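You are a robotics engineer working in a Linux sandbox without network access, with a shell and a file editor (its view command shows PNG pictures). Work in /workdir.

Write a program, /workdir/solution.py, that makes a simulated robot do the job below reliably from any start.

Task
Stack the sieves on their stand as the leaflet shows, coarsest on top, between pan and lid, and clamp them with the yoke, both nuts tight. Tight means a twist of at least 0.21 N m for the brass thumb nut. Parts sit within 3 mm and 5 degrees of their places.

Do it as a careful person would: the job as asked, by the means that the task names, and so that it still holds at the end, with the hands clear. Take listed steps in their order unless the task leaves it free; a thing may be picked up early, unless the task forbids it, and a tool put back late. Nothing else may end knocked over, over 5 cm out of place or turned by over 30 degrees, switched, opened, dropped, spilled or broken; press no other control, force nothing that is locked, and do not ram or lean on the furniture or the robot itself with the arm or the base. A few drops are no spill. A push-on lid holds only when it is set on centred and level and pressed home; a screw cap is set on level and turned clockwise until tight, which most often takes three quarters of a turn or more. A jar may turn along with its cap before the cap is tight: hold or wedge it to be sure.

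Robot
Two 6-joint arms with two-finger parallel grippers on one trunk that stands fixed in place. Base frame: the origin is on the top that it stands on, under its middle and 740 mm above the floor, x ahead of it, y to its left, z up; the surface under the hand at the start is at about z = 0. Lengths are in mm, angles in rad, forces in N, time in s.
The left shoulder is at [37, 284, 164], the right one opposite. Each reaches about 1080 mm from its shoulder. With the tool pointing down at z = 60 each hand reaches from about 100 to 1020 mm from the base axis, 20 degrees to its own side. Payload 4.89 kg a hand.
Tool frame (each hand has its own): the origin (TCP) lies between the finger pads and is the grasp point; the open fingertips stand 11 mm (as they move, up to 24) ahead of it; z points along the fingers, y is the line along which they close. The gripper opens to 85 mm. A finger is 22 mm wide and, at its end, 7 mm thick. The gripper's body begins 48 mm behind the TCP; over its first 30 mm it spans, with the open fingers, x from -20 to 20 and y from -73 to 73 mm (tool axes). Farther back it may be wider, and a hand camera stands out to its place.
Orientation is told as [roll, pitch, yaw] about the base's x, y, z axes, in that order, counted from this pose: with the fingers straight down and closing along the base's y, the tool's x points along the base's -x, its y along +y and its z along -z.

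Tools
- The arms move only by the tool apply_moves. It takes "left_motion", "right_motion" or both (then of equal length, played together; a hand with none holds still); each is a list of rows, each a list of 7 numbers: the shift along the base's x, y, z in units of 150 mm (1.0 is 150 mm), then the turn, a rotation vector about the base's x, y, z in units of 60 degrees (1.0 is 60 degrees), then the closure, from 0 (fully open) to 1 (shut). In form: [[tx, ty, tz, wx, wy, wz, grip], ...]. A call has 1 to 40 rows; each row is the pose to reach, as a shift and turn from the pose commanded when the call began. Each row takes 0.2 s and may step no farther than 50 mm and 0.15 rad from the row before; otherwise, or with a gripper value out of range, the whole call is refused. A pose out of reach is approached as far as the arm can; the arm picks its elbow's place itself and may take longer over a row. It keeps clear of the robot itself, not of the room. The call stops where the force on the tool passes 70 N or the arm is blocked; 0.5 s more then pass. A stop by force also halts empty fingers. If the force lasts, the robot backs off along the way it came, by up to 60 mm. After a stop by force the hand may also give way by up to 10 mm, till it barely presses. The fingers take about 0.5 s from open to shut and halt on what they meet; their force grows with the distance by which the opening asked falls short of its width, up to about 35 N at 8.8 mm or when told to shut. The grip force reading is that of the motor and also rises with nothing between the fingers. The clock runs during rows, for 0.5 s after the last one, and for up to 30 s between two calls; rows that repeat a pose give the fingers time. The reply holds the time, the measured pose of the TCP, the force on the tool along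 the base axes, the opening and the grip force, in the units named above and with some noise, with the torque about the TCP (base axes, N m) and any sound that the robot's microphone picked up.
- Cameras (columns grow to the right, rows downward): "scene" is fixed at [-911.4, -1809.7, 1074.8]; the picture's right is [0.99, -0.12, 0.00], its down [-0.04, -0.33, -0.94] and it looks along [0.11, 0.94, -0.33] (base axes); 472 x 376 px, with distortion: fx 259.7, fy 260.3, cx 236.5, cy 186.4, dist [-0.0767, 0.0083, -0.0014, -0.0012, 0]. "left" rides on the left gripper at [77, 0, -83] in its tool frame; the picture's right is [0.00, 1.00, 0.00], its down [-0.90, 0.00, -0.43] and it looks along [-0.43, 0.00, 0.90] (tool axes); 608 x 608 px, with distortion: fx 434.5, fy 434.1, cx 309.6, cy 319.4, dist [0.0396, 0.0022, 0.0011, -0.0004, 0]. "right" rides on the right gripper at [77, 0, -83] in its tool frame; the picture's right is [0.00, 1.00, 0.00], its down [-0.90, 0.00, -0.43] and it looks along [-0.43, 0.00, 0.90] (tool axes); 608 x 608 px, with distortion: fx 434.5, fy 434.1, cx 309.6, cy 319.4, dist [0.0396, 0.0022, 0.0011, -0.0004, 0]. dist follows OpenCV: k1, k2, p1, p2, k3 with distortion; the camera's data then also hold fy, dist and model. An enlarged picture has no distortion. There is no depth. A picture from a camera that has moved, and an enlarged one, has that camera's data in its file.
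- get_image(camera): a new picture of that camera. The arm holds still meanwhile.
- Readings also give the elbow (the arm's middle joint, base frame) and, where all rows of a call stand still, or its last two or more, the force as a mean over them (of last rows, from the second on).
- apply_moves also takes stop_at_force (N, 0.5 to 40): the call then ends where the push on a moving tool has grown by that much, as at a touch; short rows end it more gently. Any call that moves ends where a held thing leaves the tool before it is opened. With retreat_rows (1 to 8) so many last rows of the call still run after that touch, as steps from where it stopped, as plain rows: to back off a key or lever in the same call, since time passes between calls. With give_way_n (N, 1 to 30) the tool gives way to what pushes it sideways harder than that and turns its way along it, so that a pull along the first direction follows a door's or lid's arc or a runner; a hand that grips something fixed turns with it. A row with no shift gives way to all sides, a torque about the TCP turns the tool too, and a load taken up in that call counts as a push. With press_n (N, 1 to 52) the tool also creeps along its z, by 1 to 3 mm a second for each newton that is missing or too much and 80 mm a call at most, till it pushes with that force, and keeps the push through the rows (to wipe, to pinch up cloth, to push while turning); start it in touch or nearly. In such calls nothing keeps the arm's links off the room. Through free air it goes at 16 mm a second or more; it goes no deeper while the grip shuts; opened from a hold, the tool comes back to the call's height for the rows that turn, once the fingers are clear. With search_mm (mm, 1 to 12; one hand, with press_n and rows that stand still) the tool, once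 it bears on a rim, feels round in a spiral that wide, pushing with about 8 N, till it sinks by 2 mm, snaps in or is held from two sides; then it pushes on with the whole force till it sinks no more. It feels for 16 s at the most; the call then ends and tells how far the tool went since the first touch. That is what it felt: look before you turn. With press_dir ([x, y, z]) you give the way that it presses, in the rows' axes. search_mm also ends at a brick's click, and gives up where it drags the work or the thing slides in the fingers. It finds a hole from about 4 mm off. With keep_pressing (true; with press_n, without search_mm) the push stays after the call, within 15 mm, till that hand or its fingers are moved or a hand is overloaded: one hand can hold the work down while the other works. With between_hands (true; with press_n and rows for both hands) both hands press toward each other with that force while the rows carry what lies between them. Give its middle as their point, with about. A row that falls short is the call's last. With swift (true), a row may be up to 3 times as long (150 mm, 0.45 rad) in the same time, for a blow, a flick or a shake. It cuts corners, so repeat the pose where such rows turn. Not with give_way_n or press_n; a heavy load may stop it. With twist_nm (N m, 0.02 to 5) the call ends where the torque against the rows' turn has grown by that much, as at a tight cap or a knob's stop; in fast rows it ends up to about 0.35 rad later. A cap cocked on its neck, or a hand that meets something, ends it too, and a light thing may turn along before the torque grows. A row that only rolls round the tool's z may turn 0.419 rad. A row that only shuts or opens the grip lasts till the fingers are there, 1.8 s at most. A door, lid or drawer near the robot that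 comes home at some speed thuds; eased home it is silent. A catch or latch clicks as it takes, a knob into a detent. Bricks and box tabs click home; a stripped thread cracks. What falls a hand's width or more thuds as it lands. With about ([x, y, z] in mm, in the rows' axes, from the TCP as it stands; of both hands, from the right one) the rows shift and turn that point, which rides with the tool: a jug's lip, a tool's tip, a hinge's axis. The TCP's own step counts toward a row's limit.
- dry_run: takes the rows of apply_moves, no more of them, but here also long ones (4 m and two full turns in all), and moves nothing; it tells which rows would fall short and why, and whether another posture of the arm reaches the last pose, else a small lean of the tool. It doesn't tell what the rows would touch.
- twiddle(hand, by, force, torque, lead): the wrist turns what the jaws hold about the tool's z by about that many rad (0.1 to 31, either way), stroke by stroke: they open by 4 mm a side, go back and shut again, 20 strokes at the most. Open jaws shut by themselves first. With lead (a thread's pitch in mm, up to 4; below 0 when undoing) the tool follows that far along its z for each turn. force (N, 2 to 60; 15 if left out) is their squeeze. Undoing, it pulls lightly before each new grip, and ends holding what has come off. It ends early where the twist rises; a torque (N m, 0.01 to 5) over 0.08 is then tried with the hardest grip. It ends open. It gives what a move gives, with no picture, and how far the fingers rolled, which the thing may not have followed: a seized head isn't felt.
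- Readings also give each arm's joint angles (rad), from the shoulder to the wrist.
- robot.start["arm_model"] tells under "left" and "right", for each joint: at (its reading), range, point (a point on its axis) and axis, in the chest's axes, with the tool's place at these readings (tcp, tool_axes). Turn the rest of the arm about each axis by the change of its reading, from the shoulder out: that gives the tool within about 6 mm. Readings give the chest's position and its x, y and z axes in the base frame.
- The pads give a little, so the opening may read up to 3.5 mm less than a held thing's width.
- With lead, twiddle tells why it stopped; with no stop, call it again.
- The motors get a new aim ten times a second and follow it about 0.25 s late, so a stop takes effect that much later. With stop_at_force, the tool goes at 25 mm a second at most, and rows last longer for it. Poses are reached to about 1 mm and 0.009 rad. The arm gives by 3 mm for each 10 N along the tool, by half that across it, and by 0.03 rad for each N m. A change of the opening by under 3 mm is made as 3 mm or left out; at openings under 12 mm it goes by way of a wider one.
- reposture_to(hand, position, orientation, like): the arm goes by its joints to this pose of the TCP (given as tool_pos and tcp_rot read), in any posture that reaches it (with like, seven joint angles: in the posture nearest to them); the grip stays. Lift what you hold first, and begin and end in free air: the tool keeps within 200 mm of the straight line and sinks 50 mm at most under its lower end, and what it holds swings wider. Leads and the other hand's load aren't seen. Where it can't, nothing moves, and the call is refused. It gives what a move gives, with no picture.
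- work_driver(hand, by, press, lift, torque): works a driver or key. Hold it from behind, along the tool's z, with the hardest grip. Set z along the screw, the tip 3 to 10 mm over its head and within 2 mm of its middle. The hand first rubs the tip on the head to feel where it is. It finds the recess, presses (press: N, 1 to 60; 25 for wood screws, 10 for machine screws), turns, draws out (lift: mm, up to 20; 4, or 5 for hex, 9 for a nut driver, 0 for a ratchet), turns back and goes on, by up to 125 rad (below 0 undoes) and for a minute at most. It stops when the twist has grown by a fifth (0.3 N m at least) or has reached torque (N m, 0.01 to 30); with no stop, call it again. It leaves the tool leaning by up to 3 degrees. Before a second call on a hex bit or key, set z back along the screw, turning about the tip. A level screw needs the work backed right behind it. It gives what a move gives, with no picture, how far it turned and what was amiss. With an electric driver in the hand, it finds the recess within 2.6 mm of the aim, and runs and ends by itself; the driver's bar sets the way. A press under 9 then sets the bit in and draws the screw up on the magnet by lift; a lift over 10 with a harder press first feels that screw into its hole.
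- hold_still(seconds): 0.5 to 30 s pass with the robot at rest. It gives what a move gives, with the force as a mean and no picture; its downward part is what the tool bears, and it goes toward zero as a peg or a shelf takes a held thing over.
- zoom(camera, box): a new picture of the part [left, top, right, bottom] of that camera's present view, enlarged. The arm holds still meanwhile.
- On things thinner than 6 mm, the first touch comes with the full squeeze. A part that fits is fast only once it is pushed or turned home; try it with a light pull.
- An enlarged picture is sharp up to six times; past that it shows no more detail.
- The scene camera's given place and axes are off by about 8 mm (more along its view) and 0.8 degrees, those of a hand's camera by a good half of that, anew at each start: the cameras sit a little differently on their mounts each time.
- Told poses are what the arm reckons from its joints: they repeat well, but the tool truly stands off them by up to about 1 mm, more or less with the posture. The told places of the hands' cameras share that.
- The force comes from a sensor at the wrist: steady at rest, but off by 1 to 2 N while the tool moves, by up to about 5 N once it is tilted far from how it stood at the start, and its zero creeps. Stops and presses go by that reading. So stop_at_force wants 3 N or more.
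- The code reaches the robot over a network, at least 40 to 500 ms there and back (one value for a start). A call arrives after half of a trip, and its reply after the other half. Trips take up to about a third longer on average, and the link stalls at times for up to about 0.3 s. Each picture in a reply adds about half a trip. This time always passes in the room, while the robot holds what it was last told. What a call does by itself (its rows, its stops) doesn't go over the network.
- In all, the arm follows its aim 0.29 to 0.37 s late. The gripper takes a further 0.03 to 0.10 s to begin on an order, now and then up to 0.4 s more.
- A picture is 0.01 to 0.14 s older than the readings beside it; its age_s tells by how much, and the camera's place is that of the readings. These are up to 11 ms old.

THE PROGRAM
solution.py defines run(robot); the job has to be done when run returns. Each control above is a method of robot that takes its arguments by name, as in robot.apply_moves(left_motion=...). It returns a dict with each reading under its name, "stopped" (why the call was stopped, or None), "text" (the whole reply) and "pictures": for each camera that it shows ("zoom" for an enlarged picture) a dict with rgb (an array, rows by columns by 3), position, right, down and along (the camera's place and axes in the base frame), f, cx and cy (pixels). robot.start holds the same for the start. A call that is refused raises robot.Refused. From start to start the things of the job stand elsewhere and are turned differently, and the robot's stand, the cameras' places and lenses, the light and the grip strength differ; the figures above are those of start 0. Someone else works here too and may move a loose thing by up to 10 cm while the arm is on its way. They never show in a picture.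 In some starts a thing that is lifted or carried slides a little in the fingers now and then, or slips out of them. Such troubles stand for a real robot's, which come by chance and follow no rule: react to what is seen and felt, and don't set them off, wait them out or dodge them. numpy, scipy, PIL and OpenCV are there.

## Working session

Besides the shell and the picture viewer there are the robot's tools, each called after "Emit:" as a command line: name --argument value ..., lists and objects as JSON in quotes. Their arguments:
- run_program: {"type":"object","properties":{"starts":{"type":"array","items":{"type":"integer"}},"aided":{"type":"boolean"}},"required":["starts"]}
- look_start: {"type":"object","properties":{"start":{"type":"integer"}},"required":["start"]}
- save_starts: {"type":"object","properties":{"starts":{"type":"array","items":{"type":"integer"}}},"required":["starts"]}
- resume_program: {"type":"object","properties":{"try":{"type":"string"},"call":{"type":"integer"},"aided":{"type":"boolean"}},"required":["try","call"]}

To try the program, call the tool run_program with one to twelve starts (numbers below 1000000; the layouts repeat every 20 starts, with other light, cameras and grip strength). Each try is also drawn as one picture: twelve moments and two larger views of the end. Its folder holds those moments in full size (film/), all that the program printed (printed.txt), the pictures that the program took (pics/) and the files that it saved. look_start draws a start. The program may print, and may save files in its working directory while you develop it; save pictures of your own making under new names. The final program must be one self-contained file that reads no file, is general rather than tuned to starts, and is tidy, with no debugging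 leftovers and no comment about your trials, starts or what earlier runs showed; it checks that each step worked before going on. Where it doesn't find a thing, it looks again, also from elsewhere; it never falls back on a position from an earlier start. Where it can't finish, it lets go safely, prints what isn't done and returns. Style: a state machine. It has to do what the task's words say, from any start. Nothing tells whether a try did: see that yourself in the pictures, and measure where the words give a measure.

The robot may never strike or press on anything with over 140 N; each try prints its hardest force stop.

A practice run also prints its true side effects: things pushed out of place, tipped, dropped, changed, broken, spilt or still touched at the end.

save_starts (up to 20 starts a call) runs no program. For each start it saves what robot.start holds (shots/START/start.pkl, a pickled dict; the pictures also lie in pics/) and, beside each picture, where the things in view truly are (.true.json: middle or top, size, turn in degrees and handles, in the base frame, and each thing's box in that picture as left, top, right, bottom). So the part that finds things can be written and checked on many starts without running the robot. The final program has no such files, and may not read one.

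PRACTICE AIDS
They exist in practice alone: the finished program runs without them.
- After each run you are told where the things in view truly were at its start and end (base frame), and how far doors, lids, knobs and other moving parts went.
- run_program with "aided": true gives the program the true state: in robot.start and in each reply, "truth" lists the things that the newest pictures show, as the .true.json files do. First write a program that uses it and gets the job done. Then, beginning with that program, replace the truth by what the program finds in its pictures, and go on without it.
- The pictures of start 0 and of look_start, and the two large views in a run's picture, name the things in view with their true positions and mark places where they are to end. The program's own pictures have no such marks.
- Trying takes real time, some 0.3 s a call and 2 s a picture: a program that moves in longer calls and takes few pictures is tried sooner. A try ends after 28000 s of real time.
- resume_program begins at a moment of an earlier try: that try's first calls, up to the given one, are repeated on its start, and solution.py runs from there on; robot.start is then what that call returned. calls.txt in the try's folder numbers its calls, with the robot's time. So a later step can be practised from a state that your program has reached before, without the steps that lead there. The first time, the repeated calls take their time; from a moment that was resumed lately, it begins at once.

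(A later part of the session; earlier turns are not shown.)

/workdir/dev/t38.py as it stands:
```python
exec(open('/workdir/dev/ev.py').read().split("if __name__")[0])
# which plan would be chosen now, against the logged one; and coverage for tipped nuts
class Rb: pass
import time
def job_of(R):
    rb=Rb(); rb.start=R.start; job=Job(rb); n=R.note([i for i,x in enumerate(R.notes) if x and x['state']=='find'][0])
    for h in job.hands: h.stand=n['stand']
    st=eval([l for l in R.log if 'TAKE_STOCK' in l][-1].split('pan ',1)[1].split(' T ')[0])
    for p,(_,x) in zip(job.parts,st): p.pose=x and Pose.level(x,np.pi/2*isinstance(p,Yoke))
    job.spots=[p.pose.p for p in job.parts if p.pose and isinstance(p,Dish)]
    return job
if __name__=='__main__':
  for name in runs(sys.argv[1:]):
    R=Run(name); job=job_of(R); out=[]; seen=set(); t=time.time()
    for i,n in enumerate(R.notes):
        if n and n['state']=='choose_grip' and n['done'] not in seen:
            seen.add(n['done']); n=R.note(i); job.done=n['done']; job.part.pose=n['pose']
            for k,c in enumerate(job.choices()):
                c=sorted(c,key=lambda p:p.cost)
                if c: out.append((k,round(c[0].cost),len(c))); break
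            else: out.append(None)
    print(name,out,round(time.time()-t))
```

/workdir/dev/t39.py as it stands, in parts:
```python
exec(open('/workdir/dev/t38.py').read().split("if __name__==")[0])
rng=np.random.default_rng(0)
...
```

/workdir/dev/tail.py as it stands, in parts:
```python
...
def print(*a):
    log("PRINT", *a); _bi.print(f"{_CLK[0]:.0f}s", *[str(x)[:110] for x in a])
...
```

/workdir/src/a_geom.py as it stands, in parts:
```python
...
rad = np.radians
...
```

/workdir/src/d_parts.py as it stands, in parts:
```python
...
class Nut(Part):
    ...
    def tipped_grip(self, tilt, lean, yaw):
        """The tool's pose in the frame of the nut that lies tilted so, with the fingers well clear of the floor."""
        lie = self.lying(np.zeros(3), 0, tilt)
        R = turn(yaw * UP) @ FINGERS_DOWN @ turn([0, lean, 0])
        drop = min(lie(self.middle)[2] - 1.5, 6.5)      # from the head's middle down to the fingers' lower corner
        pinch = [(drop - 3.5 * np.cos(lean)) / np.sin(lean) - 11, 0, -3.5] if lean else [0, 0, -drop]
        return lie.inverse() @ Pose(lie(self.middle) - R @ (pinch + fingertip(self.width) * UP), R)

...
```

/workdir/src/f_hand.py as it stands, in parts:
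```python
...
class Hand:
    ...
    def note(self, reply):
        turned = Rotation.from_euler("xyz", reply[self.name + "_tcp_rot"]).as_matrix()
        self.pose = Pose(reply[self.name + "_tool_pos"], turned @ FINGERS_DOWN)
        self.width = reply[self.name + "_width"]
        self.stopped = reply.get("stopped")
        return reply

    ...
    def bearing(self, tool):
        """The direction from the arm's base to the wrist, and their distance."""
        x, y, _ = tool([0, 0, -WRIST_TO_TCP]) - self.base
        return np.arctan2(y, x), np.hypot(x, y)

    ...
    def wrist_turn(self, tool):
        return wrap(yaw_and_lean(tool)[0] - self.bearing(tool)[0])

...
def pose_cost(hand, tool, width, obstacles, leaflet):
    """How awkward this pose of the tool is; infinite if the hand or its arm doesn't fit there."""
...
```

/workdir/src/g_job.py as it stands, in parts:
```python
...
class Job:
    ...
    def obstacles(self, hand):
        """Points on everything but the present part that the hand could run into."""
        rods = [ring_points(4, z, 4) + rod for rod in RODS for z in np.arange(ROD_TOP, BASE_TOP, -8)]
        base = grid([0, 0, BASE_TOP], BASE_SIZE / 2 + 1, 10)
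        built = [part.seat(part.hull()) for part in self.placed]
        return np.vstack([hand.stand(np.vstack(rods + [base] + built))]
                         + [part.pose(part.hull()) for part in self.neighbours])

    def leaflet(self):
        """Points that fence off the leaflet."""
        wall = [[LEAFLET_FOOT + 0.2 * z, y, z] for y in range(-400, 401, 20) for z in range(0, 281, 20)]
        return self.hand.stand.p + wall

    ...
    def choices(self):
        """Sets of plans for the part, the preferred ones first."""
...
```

```bash
cd /workdir && export OMP_NUM_THREADS=1 && for r in 106 107 116; do grep -B7 -m1 "no grip" runs/019_start$r/log.txt | cut -c1-170; done; cat > dev/t40.py <<'E'
exec(open('/workdir/dev/t38.py').read().split("if __name__==")[0])
from collections import Counter
for name in ('019_start106','019_start107','019_start116'):
    R=Run(name); k=int([l for l in R.log if 'no grip' in l][0].split('#')[1].split()[0]); job=job_of(R); n=R.note(k-1); job.done=n['done']; nut=job.part; nut.pose=n['pose']
    for p in job.parts[job.done+1:]: p.pose=None
    print(name,np.round(nut.pose.p),np.degrees(np.arctan2(nut.pose.R[1,2],nut.pose.R[0,2])),np.degrees(nut.pose.tilt))
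    j=k-1
    while R.calls[j][0]=='dry_run': j-=1
    print(k-1-j,Counter((list(R.calls[i][1])[0],re.sub(r'[-\d.]+','#',R.calls[i][2]['text'])[:330]) for i in range(j+1,k)).most_common(3))
    for c in job.choices(): print([(p.hand.name,round(p.cost),round(np.degrees(p.spare.tilt))) for p in sorted(c,key=lambda p:p.cost)[:5]])
    h=job.hands[0]
    for lean,yaw in ((50,0),(25,0),(0,0),(-30,0),(0,180),(25,180),(40,180),(-30,180)):
        t=nut.pose@nut.tipped_grip(nut.pose.tilt,rad(lean),rad(yaw)); print(lean,yaw,'dist %.0f wrist %.0f'%(h.bearing(t)[1],np.degrees(h.wrist_turn(t))),round(pose_cost(h,t,43,job.obstacles(h),job.leaflet()),1),end=' | ')
    print()
E
python3 dev/t40.py
```

```text
 762.0 #576 GRIP first nut held [-0.7 -0.6 -0. ] [ 0.1 -0.1  0.2] at [ 283.9 -288.5    4.7] yaw 36.0 tilt 0.0 w 27.3 T [([284.0, -288.0, 12.0], 31.0, 0)] cpu 0.1
 775.1 #583 PRINT DROP 8 110 [ 422. -353.  110.] tries 1 [([222.0, -202.0, 18.0], 159.0, 90), ([150.0, -405.0, 8.0], -164.0, 180)]
 777.8 #587     .sight_part first nut near [ 222. -199.    4.] [ 220.  -211.7   24.5] yaw 67.5 tilt 90.0
 782.5 #591     .sight_part first nut near [ 148. -401.    4.] [ 150.3 -403.9   17.4] yaw 0.0 tilt 180.0
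 782.5 #591 FIND first nut [ 150.3 -403.9   17.4] yaw 0.0 tilt 180.0 T [([222.0, -202.0, 18.0], 159.0, 90), ([150.0, -405.0, 8.0], -164.0, 180)] cpu 4.0
 782.5 #591 RECHECK first nut  T [([222.0, -202.0, 18.0], 159.0, 90), ([150.0, -405.0, 8.0], -164.0, 180)] cpu 0.0
 782.5 #621 CHOOSE_GRIP first nut right cost 7.3 pick 36 lean 0 spare None T [([222.0, -202.0, 18.0], 159.0, 90), ([150.0, -405.0, 8.0], -164.0, 180)] cpu 7.5
 782.5 #621 PRINT choose_grip no grip on the first nut is in reach
1213.0 #734    twiddle {'hand': 'right', 'by': 1.1652184219082145, 'force': 20, 'torque': 0.08, 'lead': 1.25} None [306.5, -59.8, 239.0] F [-0.3, -0.2, -0.2] w 40.8 ['fin
1216.4 #736     .sight_nut_height 0.64
1216.4 #736 RUN_DOWN first nut  T [([307.0, -59.0, 217.0], 64.0, 0)] cpu 0.4
1221.2 #741     .sight_part second nut near [ 227. -254.    4.] [ 222.  -266.7   25.6] yaw 82.5 tilt 90.0
1221.2 #741 FIND second nut [ 222.  -266.7   25.6] yaw 82.5 tilt 90.0 T [([226.0, -258.0, 17.0], -9.0, 90)] cpu 2.0
1221.2 #741 RECHECK second nut  T [([226.0, -258.0, 17.0], -9.0, 90)] cpu 0.0
1221.2 #746 CHOOSE_GRIP second nut right cost 7.4 pick 24 lean 0 spare None T [([226.0, -258.0, 17.0], -9.0, 90)] cpu 4.6
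1221.2 #746 PRINT choose_grip no grip on the second nut is in reach
1017.6 #703     .sight_part second nut near [352. -44. 204.] None
1017.6 #704     .sight_part second nut near [226. -42. 204.] None
1017.6 #705     .sight_part second nut near [227.  -8. 204.] None
1017.6 #706     .sight_part second nut near [227.  -9. 204.] None
1017.6 #706 FIND second nut [298.    1.4   3.5] yaw -37.5 tilt 90.0 T [([305.0, -112.0, 217.0], 24.0, 0)] cpu 28.6
1017.6 #706 RECHECK second nut  T [([305.0, -112.0, 217.0], 24.0, 0)] cpu 0.0
1017.6 #706 CHOOSE_GRIP second nut right cost 9.5 pick 0 lean 0 spare None T [([305.0, -112.0, 217.0], 24.0, 0)] cpu 5.3
1017.6 #706 PRINT choose_grip no grip on the second nut is in reach
019_start106 [ 150. -404.   17.] 0.0 180.0
30 [(('right_motion', "right hand would fall short: row #, # (row #: the arm would meet the robot's body; short by # mm and # rad; another posture of the arm reaches the last pose)"), 15), (('left_motion', 'left hand would fall short: row #, #, #, #, #, # (row #: the arm would meet the other arm; short by # mm and # rad; another posture of the arm reaches the last pose)'), 5), (('left_motion', 'left hand would fall short: row #, #, #, #, # (row #: the arm would meet the other arm; short by # mm and # rad; another posture of the arm reaches the last pose)'), 3)]
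[('right', 12, 97), ('right', 12, 97), ('right', 12, 97), ('right', 12, 97), ('right', 12, 97)]
[('left', 9, 97), ('left', 9, 97), ('left', 9, 97), ('left', 9, 97), ('left', 10, 97)]
50 0 dist 286 wrist -3 2.2 | 25 0 dist 193 wrist -5 37.0 | 0 0 dist 92 wrist -10 inf | -30 0 dist 54 wrist -162 inf | 0 180 dist 92 wrist 170 inf | 25 180 dist 20 wrist 55 inf | 40 180 dist 73 wrist 13 inf | -30 180 dist 232 wrist 176 inf | 
019_start107 [ 222. -267.   26.] 82.5 90.0
5 [(('right_motion', "right hand would fall short: row # (row #: the arm would meet the robot's body; short by # mm and # rad; another posture of the arm reaches the last pose)"), 2), (('left_motion', 'left hand would fall short: row #, #, # (row #: the arm would meet the other arm; short by # mm and # rad; another posture of the arm reaches the last pose)'), 2), (('left_motion', 'left hand would fall short: row #, #, #, #, #, # (row #: the arm would meet the other arm; short by # mm and # rad; another posture of the arm reaches the last pose)'), 1)]
[('right', 39, 90), ('right', 43, 90)]
[('left', 33, 90), ('left', 41, 90), ('left', 46, 90)]
50 0 dist 407 wrist 20 inf | 25 0 dist 324 wrist 26 2.7 | 0 0 dist 232 wrist 37 7.0 | -30 0 dist 146 wrist 75 inf | 0 180 dist 232 wrist -143 11.1 | 25 180 dist 160 wrist -118 inf | 40 180 dist 142 wrist -98 inf | -30 180 dist 359 wrist -157 18.4 | Traceback (most recent call last):
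  File "/workdir/dev/t40.py", line 6, in <module>
    print(name,np.round(nut.pose.p),np.degrees(np.arctan2(nut.pose.R[1,2],nut.pose.R[0,2])),np.degrees(nut.pose.tilt))
                        ^^^^^^^^^^
AttributeError: 'NoneType' object has no attribute 'p'
```

```bash
cd /workdir && export OMP_NUM_THREADS=1 && awk '/RUN_DOWN first nut/,/no grip/' runs/019_start116/log.txt | grep -v twiddle | cut -c1-150 | head -24; V=1 python3 dev/t36.py find,approach 019 | grep -v "tilt 0 " | cut -c1-150 | awk 'NR<200' > /tmp/o.txt; grep -c . /tmp/o.txt; grep "WRONG\|tilt 162\|tilt 44" /tmp/o.txt | head -20
```

```text
1007.2 #679 RUN_DOWN first nut  T [([305.0, -112.0, 217.0], 24.0, 0)] cpu 0.4
1010.7 #684     .sight_part second nut near [287. -38.   4.] None
1010.7 #685     .sight_part second nut near [292. -13.   4.] None
1010.7 #686     .sight_part second nut near [293. -68.   4.] None
1010.7 #687     .sight_part second nut near [308.   0.   4.] [298.    1.4   3.5] yaw -37.5 tilt 90.0
1017.6 #691     .sight_part second nut near [311. -10.   4.] None
1017.6 #692     .sight_part second nut near [310. -13.   4.] None
1017.6 #693     .sight_part second nut near [303. -29.   4.] None
1017.6 #694     .sight_part second nut near [321. -24.   4.] None
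1017.6 #695     .sight_part second nut near [310. -13.   4.] None
1017.6 #696     .sight_part second nut near [303. -29.   4.] None
1017.6 #697     .sight_part second nut near [302. -78.   4.] None
1017.6 #698     .sight_part second nut near [305. -84.   4.] None
1017.6 #699     .sight_part second nut near [301. -11.  25.] None
1017.6 #700     .sight_part second nut near [292. -27.  25.] None
1017.6 #701     .sight_part second nut near [290. -62.  25.] None
1017.6 #702     .sight_part second nut near [293. -72.  25.] None
1017.6 #703     .sight_part second nut near [352. -44. 204.] None
1017.6 #704     .sight_part second nut near [226. -42. 204.] None
1017.6 #705     .sight_part second nut near [227.  -8. 204.] None
1017.6 #706     .sight_part second nut near [227.  -9. 204.] None
1017.6 #706 FIND second nut [298.    1.4   3.5] yaw -37.5 tilt 90.0 T [([305.0, -112.0, 217.0], 24.0, 0)] cpu 28.6
1017.6 #706 RECHECK second nut  T [([305.0, -112.0, 217.0], 24.0, 0)] cpu 0.0
1017.6 #706 CHOOSE_GRIP second nut right cost 9.5 pick 0 lean 0 spare None T [([305.0, -112.0, 217.0], 24.0, 0)] cpu 5.3
62
019_start106 648 find tilt 180 obl 9 {0: 1.09, 43: 0.98, 90: 0.73, 180: 1.09} [ 0.4  0.6 -5.4] WRONG
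019_start106 765 find tilt 180 obl 9 {0: 1.09, 43: 0.98, 90: 0.73, 180: 1.09} [ 0.6  0.6 -5.4] WRONG
019_start106 882 find tilt 180 obl 9 {0: 1.09, 43: 0.98, 90: 0.73, 180: 1.09} [ 0.5  0.8 -5.1] WRONG
019_start106 999 find tilt 180 obl 9 {0: 1.09, 43: 0.98, 90: 0.73, 180: 1.09} [ 0.5  0.7 -4.9] WRONG
019_start106 1116 find tilt 180 obl 9 {0: 1.09, 43: 0.98, 90: 0.73, 180: 1.09} [ 0.5  0.7 -5.5] WRONG
019_start106 1233 find tilt 180 obl 9 {0: 1.09, 43: 0.98, 90: 0.73, 180: 1.09} [ 0.6  0.7 -5. ] WRONG
019_start106 1350 find tilt 180 obl 9 {0: 1.09, 43: 0.98, 90: 0.73, 180: 1.09} [ 0.3  0.8 -5.4] WRONG
019_start106 1467 find tilt 180 obl 9 {0: 1.09, 43: 0.98, 90: 0.73, 180: 1.09} [ 0.3  0.6 -5.2] WRONG
019_start106 1584 find tilt 180 obl 9 {0: 1.09, 43: 0.98, 90: 0.73, 180: 1.09} [ 0.4  0.6 -5.2] WRONG
019_start116 527 find tilt 44 obl 20 {0: 0.84, 43: 1.07, 90: 0.95, 180: 0.88} [-0.2  0.5  3.7] 
019_start116 531 approach tilt 44 obl 8 {0: 0.91, 43: 1.09, 90: 0.8, 180: 0.93} [1.  0.1 1.6] 
```

```bash
cd /workdir && wc -l src/*.py && cat dev/build.sh && cat src/a_geom.py src/b_view.py src/c_fit.py
```

```text
  109 src/a_geom.py
   82 src/b_view.py
  161 src/c_fit.py
  207 src/d_parts.py
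  198 src/e_sight.py
  288 src/f_hand.py
  523 src/g_job.py
 1568 total
#!/bin/sh
cd /workdir; cat src/[a-z]_*.py > solution.py
[ "$1" = final ] || cat dev/tail.py $1 >> solution.py
python3 -c "import ast;ast.parse(open('solution.py').read())" && wc -l solution.py
"""Stacks the pan, the sieves and the lid on the sieve stand and clamps them with the yoke and its two nuts.

Lengths are in mm and angles in rad. A part's own frame has its origin in the middle of its underside, z up;
x points at a sieve's label, along the yoke, and out of the stand's front.
"""
from dataclasses import dataclass
from itertools import islice
from operator import itemgetter

import cv2
import numpy as np
from scipy.ndimage import gaussian_filter1d
from scipy.optimize import least_squares
from scipy.spatial.distance import cdist
from scipy.spatial.transform import Rotation

rad = np.radians
UP = np.array([0.0, 0.0, 1.0])


# ---------------------------------------------------------------- geometry

def turn(vector):
    return cv2.Rodrigues(np.asarray(vector, float))[0]


def rotvec(matrix):
    return Rotation.from_matrix(matrix).as_rotvec()


def wrap(angle):
    return (angle + np.pi) % (2 * np.pi) - np.pi


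def heading(angle):
    return np.array([np.cos(angle), np.sin(angle), 0.0])


def apart(a, b):
    """The distance between points as seen from above."""
    return np.linalg.norm((a - b)[..., :2], axis=-1)


def ring_points(radius, z, count=24):
    return np.array([radius * heading(a) + z * UP for a in np.linspace(0, 2 * np.pi, count, endpoint=False)])


class Pose:
    """A place p and axes R (as columns)."""

    def __init__(self, p=(0, 0, 0), R=None):
        self.p = np.array(p, float)
        self.R = np.eye(3) if R is None else R

    @staticmethod
    def level(p, yaw=0.0):
        return Pose(p, turn(yaw * UP))

    def __matmul__(self, other):
        return Pose(self(other.p), self.R @ other.R)

    def __call__(self, points):
        return np.asarray(points) @ self.R.T + self.p

    def inverse(self):
        return Pose(-self.p @ self.R, self.R.T)

    def shifted(self, by):
        return Pose(self.p + by, self.R)

    def nudged(self, step):
        """Shifted by step[:3] and turned about its origin by step[3:], both along its own axes."""
        return self @ Pose(step[:3], turn(step[3:]))

    @property
    def yaw(self):
        return np.arctan2(self.R[1, 0] - self.R[0, 1], self.R[0, 0] + self.R[1, 1])

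    @property
    def tilt(self):
        return np.arccos(np.clip(self.R[2, 2], -1, 1))


def angle_between(a, b):
    """How far one pose is turned from the other."""
    return np.arccos(np.clip((np.trace(a.R.T @ b.R) - 1) / 2, -1, 1))


FINGERS_DOWN = np.diag([-1.0, 1.0, -1.0])


def fingertip(width):
    """How far the fingertips stand ahead of the TCP at this opening."""
    return 11 + 57.15 * (np.sqrt(1 - (width / 114.3 - 0.1028) ** 2) - 0.767)


def finger_boxes(width):
    """Boxes (low corner, high corner; tool frame) round both fingers and their links."""
    tip, half = fingertip(width), width / 2
    one = [((-11, half, tip - 10), (11, half + 8, tip)),
           ((-11, half, tip - 40), (11, half + 16, tip - 10)),
           ((-20, half, tip - 72), (20, half + 24, tip - 38)),
           ((-20, half, -78), (20, min(half + 62, 75), tip - 52))]
    other = [((lo[0], -hi[1], lo[2]), (hi[0], -lo[1], hi[2])) for lo, hi in one]
    return np.array(one + other, float)


def corners(box):
    return np.array([[x, y, z] for x in box[:, 0] for y in box[:, 1] for z in box[:, 2]])


# ---------------------------------------------------------------- pictures

class View:
    """One picture of a hand camera: undistorted, white-balanced, and with the camera's mount error allowed for."""

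    def __init__(self, picture, tool, width, mount):
        self.focal = picture["f"]
        self.lens = np.array([[self.focal, 0, picture["cx"]], [0, picture.get("fy", self.focal), picture["cy"]], [0, 0, 1]])
        rgb = picture["rgb"].astype(np.float32) + 1
        light = rgb.mean(2, keepdims=True)
        self.image = rgb / (np.median((rgb / light)[::4, ::4].reshape(-1, 3), 0) * np.median(light))
        self.clear = np.zeros(rgb.shape[:2], np.uint8)
        self.clear[4:-4, 4:-4] = 1
        if "dist" in picture:
            maps = cv2.initUndistortRectifyMap(self.lens, np.array(picture["dist"], float), None, self.lens,
                                               self.clear.shape[::-1], cv2.CV_32FC1)
            self.image = cv2.remap(self.image, *maps, cv2.INTER_CUBIC, borderMode=cv2.BORDER_REPLICATE)
            self.clear &= cv2.remap(self.clear, *maps, cv2.INTER_NEAREST)
        u, _, vt = np.linalg.svd(np.array([picture["right"], picture["down"], picture["along"]], float).T)
        self.told = Pose(picture["position"], u @ vt)
        self.camera = self.told.nudged(mount)
        self.filtered = {}
        for box in finger_boxes(width):
            self.hide(tool(corners(box)))

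    def project(self, points):
        matrix = self.camera.R @ self.lens.T
        rays = points.reshape(-1, 3) @ matrix - self.camera.p @ matrix
        return (rays[:, :2] / np.maximum(rays[:, 2:], 5.0)).reshape(points.shape[:-1] + (2,))

    def within(self, points):
        """Which of these points fall inside the picture."""
        pixels = self.project(points)
        return ((pixels > 0) & (pixels < self.clear.shape[::-1])).all(-1)

    def hide(self, points):
        """Leaves what lies behind the convex hull of these points out of all measurements."""
        hull = cv2.convexHull(np.clip(self.project(points), -20000, 20000).astype(np.int32))
        cv2.fillConvexPoly(self.clear, hull, 0)
        cv2.polylines(self.clear, [hull], True, 0, 8)
        self.filtered = {}

    def mesh(self, radius):
        """How much the picture looks like a mesh with openings of up to this radius in pixels, from 0 to 1."""
        def morph(image, kind, size):
            return cv2.morphologyEx(image, kind, cv2.getStructuringElement(cv2.MORPH_ELLIPSE, (2 * size + 1,) * 2))

        grey = cv2.GaussianBlur(np.log(np.maximum(self.image.mean(2), 0.02)), (0, 0), max(0.5, radius / 8))
        wires = morph(grey, cv2.MORPH_CLOSE, radius)
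        ripple = morph(wires - morph(grey, cv2.MORPH_OPEN, radius), cv2.MORPH_OPEN, 2 * radius)
        return np.minimum(ripple / 0.15, 1)

    def colours(self, points, blur=0.7, gap=0):
        """The colours at these points (grey of middle brightness is 1, 1, 1); NaN where they can't be seen.

        With a gap (mm), the red channel tells instead where there is a mesh with openings that wide.
        """
        radius = gap and max(1, round(gap / 2 / self.pixel_size(points.reshape(-1, 3)[0])))
        if (blur, radius) not in self.filtered:
            image = cv2.GaussianBlur(np.dstack([self.mesh(radius), self.image[..., 1:]]) if gap else self.image, (0, 0), blur)
            image[self.clear == 0] = np.nan
            self.filtered[blur, radius] = image
        count = points.size // 3
        pixels = np.zeros((count // 1024 + 1, 1024, 2), np.float32)
        pixels.reshape(-1, 2)[:count] = self.project(points.reshape(-1, 3))
        values = cv2.remap(self.filtered[blur, radius], pixels, None, cv2.INTER_LINEAR, borderMode=cv2.BORDER_REPLICATE)
        return values.reshape(-1, 3)[:count].reshape(points.shape)

    def shade(self, points, blur=0.7):
        """Hue (degrees), saturation and brightness of what is seen at these points; NaN if most are hidden."""
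        colours = self.colours(points, blur)
        colours = colours[np.isfinite(colours[:, 0])]
        if len(colours) < len(points) / 3:
            return np.nan, np.nan, np.nan
        colour = np.median(colours, 0)
        across = colour @ np.exp(1j * rad([0, 120, 240])) / 1.5
        return np.degrees(np.angle(across)), abs(across) / colour.mean(), colour.mean()

    def pixel_size(self, point):
        return np.linalg.norm(point - self.camera.p) / self.focal


# ---------------------------------------------------------------- outlines and their fit to pictures

class Outline:
    """Samples of a thing's upright walls. A wall that faces the camera is bounded by its foot, any other by its top.

    A top or foot of NaN is no edge; a foot of None is the top again. tint weighs red, green and blue so that the sum
    rises from the background to the thing, and reverse tells how much an edge of the opposite sense still counts.
    gap is the width of the openings in a mesh that the outline borders on (see View.colours).
    """

    def __init__(self, rows):
        self.rows = rows
        self.xy, self.normal, self.top, self.foot = rows[:, :2], rows[:, 2:5], rows[:, 5], rows[:, 6]
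        self.tint, self.reverse, self.gap = rows[:, 7:10], rows[:, 10], rows[:, 11].max()

    def __add__(self, other):
        return Outline(np.vstack([self.rows, other.rows]))

    @staticmethod
    def walls(xy, normal, top, foot, tint, reverse=0.0, gap=0.0):
        rest = [0, top, top if foot is None else foot, *tint, reverse, gap]
        return Outline(np.hstack([xy, normal, np.tile(rest, (len(xy), 1))]))

    @staticmethod
    def circle(radius, *edge, at=(0, 0), count=72, **kind):
        """A negative radius makes a bore."""
        out = ring_points(1, 0, count)[:, :2]
        return Outline.walls(at + abs(radius) * out, np.sign(radius) * out, *edge, **kind)

    @staticmethod
    def rectangle(size, *edge):
        xy, normal = [], []
        for out in np.array([[1, 0], [-1, 0], [0, 1], [0, -1]]):
            side = np.abs(out[::-1])
            length = side @ size - 8
            for along in np.linspace(-length / 2, length / 2, int(length / 4) + 2):
                xy.append(out * size / 2 + along * side)
                normal.append(out)
        return Outline.walls(np.array(xy), np.array(normal), *edge)

    def edge(self, eye):
        """The boundary as seen from eye, and which samples have one; in the thing's frame, for one eye or many."""
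        facing = eye[..., :2] @ self.normal[:, :2].T > (self.xy * self.normal[:, :2]).sum(1)
        z = np.where(facing, self.foot, self.top)
        points = np.concatenate([np.broadcast_to(self.xy, z.shape + (2,)), np.nan_to_num(z)[..., None]], -1)
        return points, np.isfinite(z)


def scan(view, outline, R, places, step):
    """How well the outline, turned by R, agrees with the picture at each of these places (1 at best)."""
    scores = []
    out = outline.normal @ R.T * step * 0.7
    pixel = view.pixel_size(places.mean(0))
    filters = max(0.7, round(0.7 * step / pixel) / 2), outline.gap
    for chunk in np.array_split(places, len(places) // 500 + 1):
        points, valid = outline.edge((view.camera.p - chunk) @ R)
        points = (points.reshape(-1, 3) @ R.T).reshape(points.shape) + chunk[:, None]
        rise = np.einsum("pnc,nc->pn", view.colours(points - out, *filters) - view.colours(points + out, *filters), outline.tint)
        seen = valid & np.isfinite(rise)
        vote = np.tanh(np.nan_to_num(rise) / 2)
        vote = np.where(vote < 0, vote * (0.5 - 2 * outline.reverse), vote) * seen
        scores.append(vote.sum(1) / np.maximum(seen.sum(1), 0.45 * valid.sum(1) + 1))
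    return np.concatenate(scores)


def grid(centre, reach, step):
    xs, ys = (np.arange(-(r // step), r // step + 1) * step for r in np.broadcast_to(reach, 2))
    return centre + np.stack(np.meshgrid(xs, ys, [0.0]), -1).reshape(-1, 3)


def best_places(view, outline, places, step, count):
    """The best few of these places for a round outline, each well apart from the others."""
    places = places[view.within(places)]
    if len(places):
        scores = scan(view, Outline(outline.rows[::3]), np.eye(3), places, step)
        for _ in range(count):
            if scores.max() > 0.15:
                best = places[scores.argmax()]
                yield best
                scores[np.linalg.norm(places - best, axis=1) < 6 * step] = 0


def best_yaw(view, outline, place):
    yaws = rad(np.arange(90, 270, 4))
    return max(yaws, key=lambda yaw: scan(view, outline, turn(yaw * UP), place[None], 5)[0])


def match_edges(view, outline, pose, reach):
    """Looks for the edge within reach of each sample.

    Returns the samples (thing's frame), the pixels found for them, the edge's normals in the picture,
    and how many samples were in sight.
    """
    points, valid = outline.edge(pose.inverse()(view.camera.p))
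    pixel = view.pixel_size(pose(points.mean(0)))
    step = max(pixel / 3, reach / 20)
    offsets = np.arange(-round(reach / step) - 5, round(reach / step) + 6) * step
    along = np.cross(UP, outline.normal)
    lines = points + offsets[:, None, None] * outline.normal
    colours = np.mean([view.colours(pose(lines + k * pixel * along), gap=outline.gap) for k in (-1, 0, 1)], 0)
    rise = ((colours[:-4] - colours[4:]) * outline.tint).sum(-1)
    rise = np.maximum(rise, -outline.reverse * rise)
    offsets = offsets[2:-2]
    seen = valid & np.isfinite(rise[len(rise) // 2])
    rise = gaussian_filter1d(rise, 1.0, axis=0, radius=2)
    peaks = (rise[1:-1] >= rise[:-2]) & (rise[1:-1] > rise[2:]) & (rise[1:-1] > 0.3)
    merit = np.where(peaks, rise[1:-1], 0) * np.exp(-0.5 * (offsets[1:-1, None] / reach) ** 2)
    found = np.flatnonzero(seen & (merit.max(0) > 0))
    best = merit.argmax(0)[found] + 1
    before, peak, after = (rise[best + k, found] for k in (-1, 0, 1))
    offset = offsets[best] + step * 0.5 * (before - after) / np.minimum(before - 2 * peak + after, -1e-9)
    hits = points[found] + offset[:, None] * outline.normal[found]
    pixels = view.project(pose(hits))
    tangent = view.project(pose(hits + 0.2 * along[found])) - pixels
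    normals = np.stack([tangent[:, 1], -tangent[:, 0]], 1) / np.linalg.norm(tangent, axis=1)[:, None]
    return points[found], pixels, normals, seen.sum()


def fit(view, outline, pose, slack, reach, pivot=None):
    """Pulls the outline onto the picture's edges.

    slack is how far the pose may well be off along and about the axes of pivot (its own, if none is given).
    Returns the pose and the share of the samples in sight that lie on an edge.
    """
    pivot = pivot or pose
    spread = np.diag(slack)[:, np.flatnonzero(slack)]
    unit = np.eye(spread.shape[1])
    pixel = view.pixel_size(pose.p)

    def posed(x):
        return pivot.nudged(spread @ x) @ pivot.inverse() @ pose

    x = np.zeros(len(unit))
    for now in np.maximum([reach, reach / 2, reach / 4, 0], 1.5 * pixel):
        points, pixels, normals, in_sight = match_edges(view, outline, posed(x), now)
        if len(points) < 8:
            return pose, 0.0
        errors, *moved = (((view.project(posed(at)(points)) - pixels) * normals).sum(1) for at in (x, *(x + 0.01 * unit)))
        slopes = (np.array(moved) - errors).T / 0.01
        step = np.zeros(len(unit))
        for _ in range(6):
            weighted = slopes.T / (1 + ((errors + slopes @ step) * pixel / (0.35 * now)) ** 2)
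            step = -np.linalg.solve(weighted @ slopes + unit, weighted @ errors + x)
        x = x + step
    agreeing = (np.abs(errors + slopes @ step) < 0.6 + (0.15 + 0.05 * outline.gap) / pixel).sum()
    return posed(x), agreeing / max(in_sight, 0.3 * np.isfinite(outline.rows[:, 5:7]).mean(1).sum())


def best_of(view, outline, R, places, step):
    """The best score at any of these places, and that pose."""
    scores = scan(view, outline, R, places, step)
    return scores.max(), Pose(places[scores.argmax()], R)


def home_in(view, outline, pose, reach, step):
    """The pose shifted sideways, by up to reach, to where the outline agrees best with the picture."""
    for reach, step in ((reach, step), (1.7 * step, step / 3)):
        _, pose = best_of(view, outline, pose.R, grid(pose.p, reach, step), step)
    return pose
```

```bash
cd /workdir && cat src/d_parts.py
```

```text
# ---------------------------------------------------------------- the things of the job

def tint(hue, gain):
    """Weights of red, green and blue that pick out this hue (degrees) from any grey."""
    return gain * np.cos(rad(hue - np.array([0, 120, 240]))) / 1.5


LIGHT = np.full(3, 5.0)
STEEL_ON_TEAL = np.array([12.0, 0.0, 0.0])

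RIM, BORE, WALL_HEIGHT, PITCH = 53.0, 50.5, 35.0, 27.0
LABEL_HALF_ANGLE = 25
BASE_SIZE, BASE_TOP, RING_TOP = np.array([139.4, 199.4]), 23.0, 28.4
ROD_SPAN, ROD_TOP, THREAD_PITCH = 72.0, 225.0, 1.25
TIPPED = rad(40)        # a part that is tilted more than this has to be turned over first
RODS = np.array([[0, ROD_SPAN, 0], [0, -ROD_SPAN, 0]])

BASE = Outline.rectangle(BASE_SIZE, 21.0, 5.5, tint(183, 40))
RING = Outline.circle(57, RING_TOP, None, STEEL_ON_TEAL) + Outline.circle(-51, RING_TOP, None, STEEL_ON_TEAL)
ROD_FACE = Outline.circle(3, 0, None, 4 * LIGHT, 0.9, count=48)
ROD_TIP = ROD_FACE + Outline.circle(4, -1, None, 4 * LIGHT, 0.7, count=48)
ROD_ON_BASE = Outline.circle(4, -1, None, -tint(183, 30))


class Part:
    """A loose thing of the job; seat is its place in the stand's frame, pose where it was last seen."""

    labelled = False
    on_rods = False     # whether it is slipped over the rods
    agreement = 0.5     # share of its outline that has to show
    grain = 4.0         # step of the search for it
    look_from = 80.0    # how far to its side the camera is put
    rest = 4.0          # height of its underside on the tray
    entry = 8.0         # how far above its landing it begins to enter
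    play = 9.0          # how far it can slide across the pads
    creep = 1.3         # how far it may seem to shift in a firm grip
    thread = 0.0        # how far above its seat it lands
    spins = rad(np.arange(0, 360, 12))

    def __init__(self, name, hue, seat, outline):
        self.name, self.hue, self.seat, self.outline = name, hue, seat, outline
        self.mark = outline
        self.pose = None
        self.tries, self.grips_tried = 0, []
        self.on_thread = False

    @property
    def tipped(self):
        return self.pose.tilt > TIPPED

    def hull(self):
        return np.vstack([ring_points(self.radius, z, 32) for z in np.linspace(0, self.height, 4)])

    def has_colour(self, view, pose):
        hue, saturation, _ = view.shade(pose(self.skin))
        if self.hue is None:
            return saturation < 0.075
        return saturation > 0.07 and abs(wrap(rad(hue - self.hue))) < rad(14)

    def grips(self):
        """Poses of the tool in the part's frame, each with its cost."""
        for yaw, lean, cost in self.leans:
            R = turn(rad(yaw) * UP) @ FINGERS_DOWN @ turn([0, rad(lean), 0])
            tips = np.array([[x, 0, fingertip(self.width)] for x in (-11, 11)]) @ R.T
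            pinch = R @ [-lean / 10, 0, 17]
            yield Pose(self.pinch - [pinch[0], pinch[1], tips[:, 2].min()], R), cost


class Dish(Part):
    """The pan or a sieve, pinched by its wall."""

    radius, height, top, width, opening = RIM, WALL_HEIGHT, WALL_HEIGHT, 4.0, 20.0
    play, creep = 1.5, 2.0
    pinch = np.array([51.3, 0, 17.0])
    leans = [(yaw, lean, cost) for yaw in (90, -90) for lean, cost in ((0, 0), (15, 6))]
    skin = ring_points(51.8, WALL_HEIGHT - 1)

    def rim_brightness(self, view, pose):
        """How bright the rim is against the floor."""
        return view.shade(pose(self.skin))[2] / view.shade(pose(ring_points(20, 10)), 3)[2]

    def has_coarse_mesh(self, view, pose):
        floor = pose(grid([0, 0, 10], 18, 3.3))
        ripple = np.abs(view.colours(floor).sum(1) / view.colours(floor, max(2, round(2 / view.pixel_size(pose.p)))).sum(1) - 1)
        return (ripple > 0.05).sum() > 0.4 * np.isfinite(ripple).sum()


class Pan(Dish):
    def __init__(self, seat):
        outer, inner = (Outline.circle(radius, WALL_HEIGHT, None, LIGHT, 0.5) for radius in (RIM, -BORE))
        super().__init__("pan", None, seat, outer + inner + Outline.circle(RIM, np.nan, 8.0, LIGHT, 1.0))
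        self.mark = outer + inner

    def has_colour(self, view, pose):
        bare_floor = view.shade(pose(ring_points(20, 10)))[1] < 0.06 and not self.has_coarse_mesh(view, pose)
        return super().has_colour(view, pose) and bare_floor and self.rim_brightness(view, pose) > 0.83


class Sieve(Dish):
    labelled, look_from = True, 140.0

    def __init__(self, name, hue, seat):
        super().__init__(name, hue, seat, Outline.circle(RIM, WALL_HEIGHT, 8.0, tint(hue, 18))
                         + Outline.circle(-BORE, WALL_HEIGHT, 10.0, tint(hue, 18)))


class BlackSieve(Dish):
    """Its wall hardly stands out from a grey tray, so it is known by its mesh and the sheen on its rim."""

    labelled, look_from = True, 140.0
    agreement, creep = 0.3, 3.5

    def __init__(self, seat):
        mesh = Outline.circle(-BORE, WALL_HEIGHT, 10.0, [-8, 0, 0], gap=3.0)
        outer, inner = (Outline.circle(radius, np.nan, WALL_HEIGHT, [0, 22, 22]) for radius in (RIM, -BORE))
        super().__init__("black sieve", None, seat, mesh + outer + inner)
        self.mark = outer + inner + Outline.circle(-44, 22, 12, -2 * LIGHT)

    def has_colour(self, view, pose):
        near = view.pixel_size(pose.p) < 0.8
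        return super().has_colour(view, pose) and (
            self.has_coarse_mesh(view, pose) if near else self.rim_brightness(view, pose) < 0.92)


class Lid(Part):
    radius, height, top, width, opening = RIM, 37.0, 11.0, 18.0, 43.0
    agreement = 0.62
    pinch = np.array([0, 0, 15.5])
    leans = [(0, 0, 0), (0, 15, 6)]
    skin = ring_points(40, 11)

    def __init__(self, seat):
        super().__init__("lid", None, seat, Outline.circle(52.6, 11, None, LIGHT, 0.6) + Outline.circle(9, 35, 11, -LIGHT, count=36))

    def has_colour(self, view, pose):
        dark_knob = view.shade(pose(ring_points(4, 37)))[2] < 0.85 * view.shade(pose(self.skin))[2]
        return super().has_colour(view, pose) and dark_knob

    def hull(self):
        return np.vstack([ring_points(RIM, 0, 32), ring_points(RIM, 11, 32), ring_points(9, 24, 8), ring_points(9, 37, 8)])


class Yoke(Part):
    radius, height, top, width, opening = 92.0, 12.0, 12.0, 36.0, 50.0
    on_rods = True
    rest, entry = 11.0, 29.0
    spins = [0, np.pi]
    pinch = np.array([0, 0, 1.2])
    leans = [(0, lean, abs(lean - 25) / 5) for lean in (0, 12, 25, 33, 40, 46)]
    skin = np.array([[x, y, 12.0] for x in (-85, -55, -35, -18, 18, 35, 55, 85) for y in (-11, 11)])

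    def __init__(self, seat):
        orange = tint(24, 14)
        bore = Outline.circle(-10.3, 12, None, orange, count=32)
        holes = [Outline.circle(-4.55, 12, None, orange, at=(x, 0), count=32) for x in (-ROD_SPAN, ROD_SPAN)]
        super().__init__("yoke", 24, seat, sum(holes, bore + Outline.rectangle(np.array([180.0, 36.0]), 12, 0, orange)))
        self.mark = bore

    def hull(self):
        return np.array([[x, y, z] for x in range(-90, 91, 10) for y in (-18, 18) for z in (0, 12)], float)


class Nut(Part):
    """A knurled head on a narrow collar. Once dropped, it may lean on both, lie on its side or stand on its head."""

    radius, height, top, width, opening = 14.0, 16.0, 16.0, 27.7, 43.0
    on_rods, look_from = True, 150.0
    grain, entry, thread = 2.5, 9.7, 7.3
    pinch = np.array([0, 0, 7.5])
    leans = [(0, 0, 0), (0, 12, 6), (0, 22, 10), (0, 35, 16), (0, 50, 22)]
    skin = ring_points(8.7, 16)
    head = np.vstack([ring_points(13.7, 6), ring_points(13.7, 16)])
    collar = np.vstack([ring_points(7.3, 0), ring_points(7.3, 6)])
    middle = 11 * UP    # of the head

    def __init__(self, name, seat):
        brass = tint(108, 30)       # tells brass from the orange yoke as well as from grey
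        face = Outline.circle(13.0, 16, np.nan, brass, count=48) + Outline.circle(-4.33, 16, None, brass, count=32)
        super().__init__(name, 43, seat, face + Outline.circle(13.6, np.nan, 6.2, brass, count=48))

    def hull(self):
        return np.vstack([self.head, self.collar])

    def tipped_grip(self, tilt, lean, yaw):
        """The tool's pose in the frame of the nut that lies tilted so, with the fingers well clear of the floor."""
        lie = self.lying(np.zeros(3), 0, tilt)
        R = turn(yaw * UP) @ FINGERS_DOWN @ turn([0, lean, 0])
        drop = min(lie(self.middle)[2] - 1.5, 6.5)      # from the head's middle down to the fingers' lower corner
        pinch = [(drop - 3.5 * np.cos(lean)) / np.sin(lean) - 11, 0, -3.5] if lean else [0, 0, -drop]
        return lie.inverse() @ Pose(lie(self.middle) - R @ (pinch + fingertip(self.width) * UP), R)

    def lying(self, point, yaw, tilt):
        """The nut at rest with its head over this point of the floor, tipped by tilt toward yaw."""
        R = turn(yaw * UP) @ turn([0, tilt, 0])
        return Pose(point - R @ self.middle * [1, 1, 0] - (self.hull() @ R[2]).min() * UP, R)


def make_parts():
    """The parts in the leaflet's order: the sieves go from 0.09 mm (blue) up to 2 mm (black), labels to the front."""
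    levels = [Pose([0, 0, BASE_TOP + i * PITCH]) for i in range(7)]
    yoke = Pose.level(levels[6].p + 11 * UP, np.pi / 2)
    return [Pan(levels[0]), Sieve("blue sieve", 221, levels[1]), Sieve("green sieve", 127, levels[2]),
            Sieve("yellow sieve", 45, levels[3]), Sieve("red sieve", 2, levels[4]), BlackSieve(levels[5]),
            Lid(levels[6]), Yoke(yoke),
            Nut("first nut", Pose(yoke.p + 12 * UP + RODS[0])), Nut("second nut", Pose(yoke.p + 12 * UP + RODS[1]))]
```

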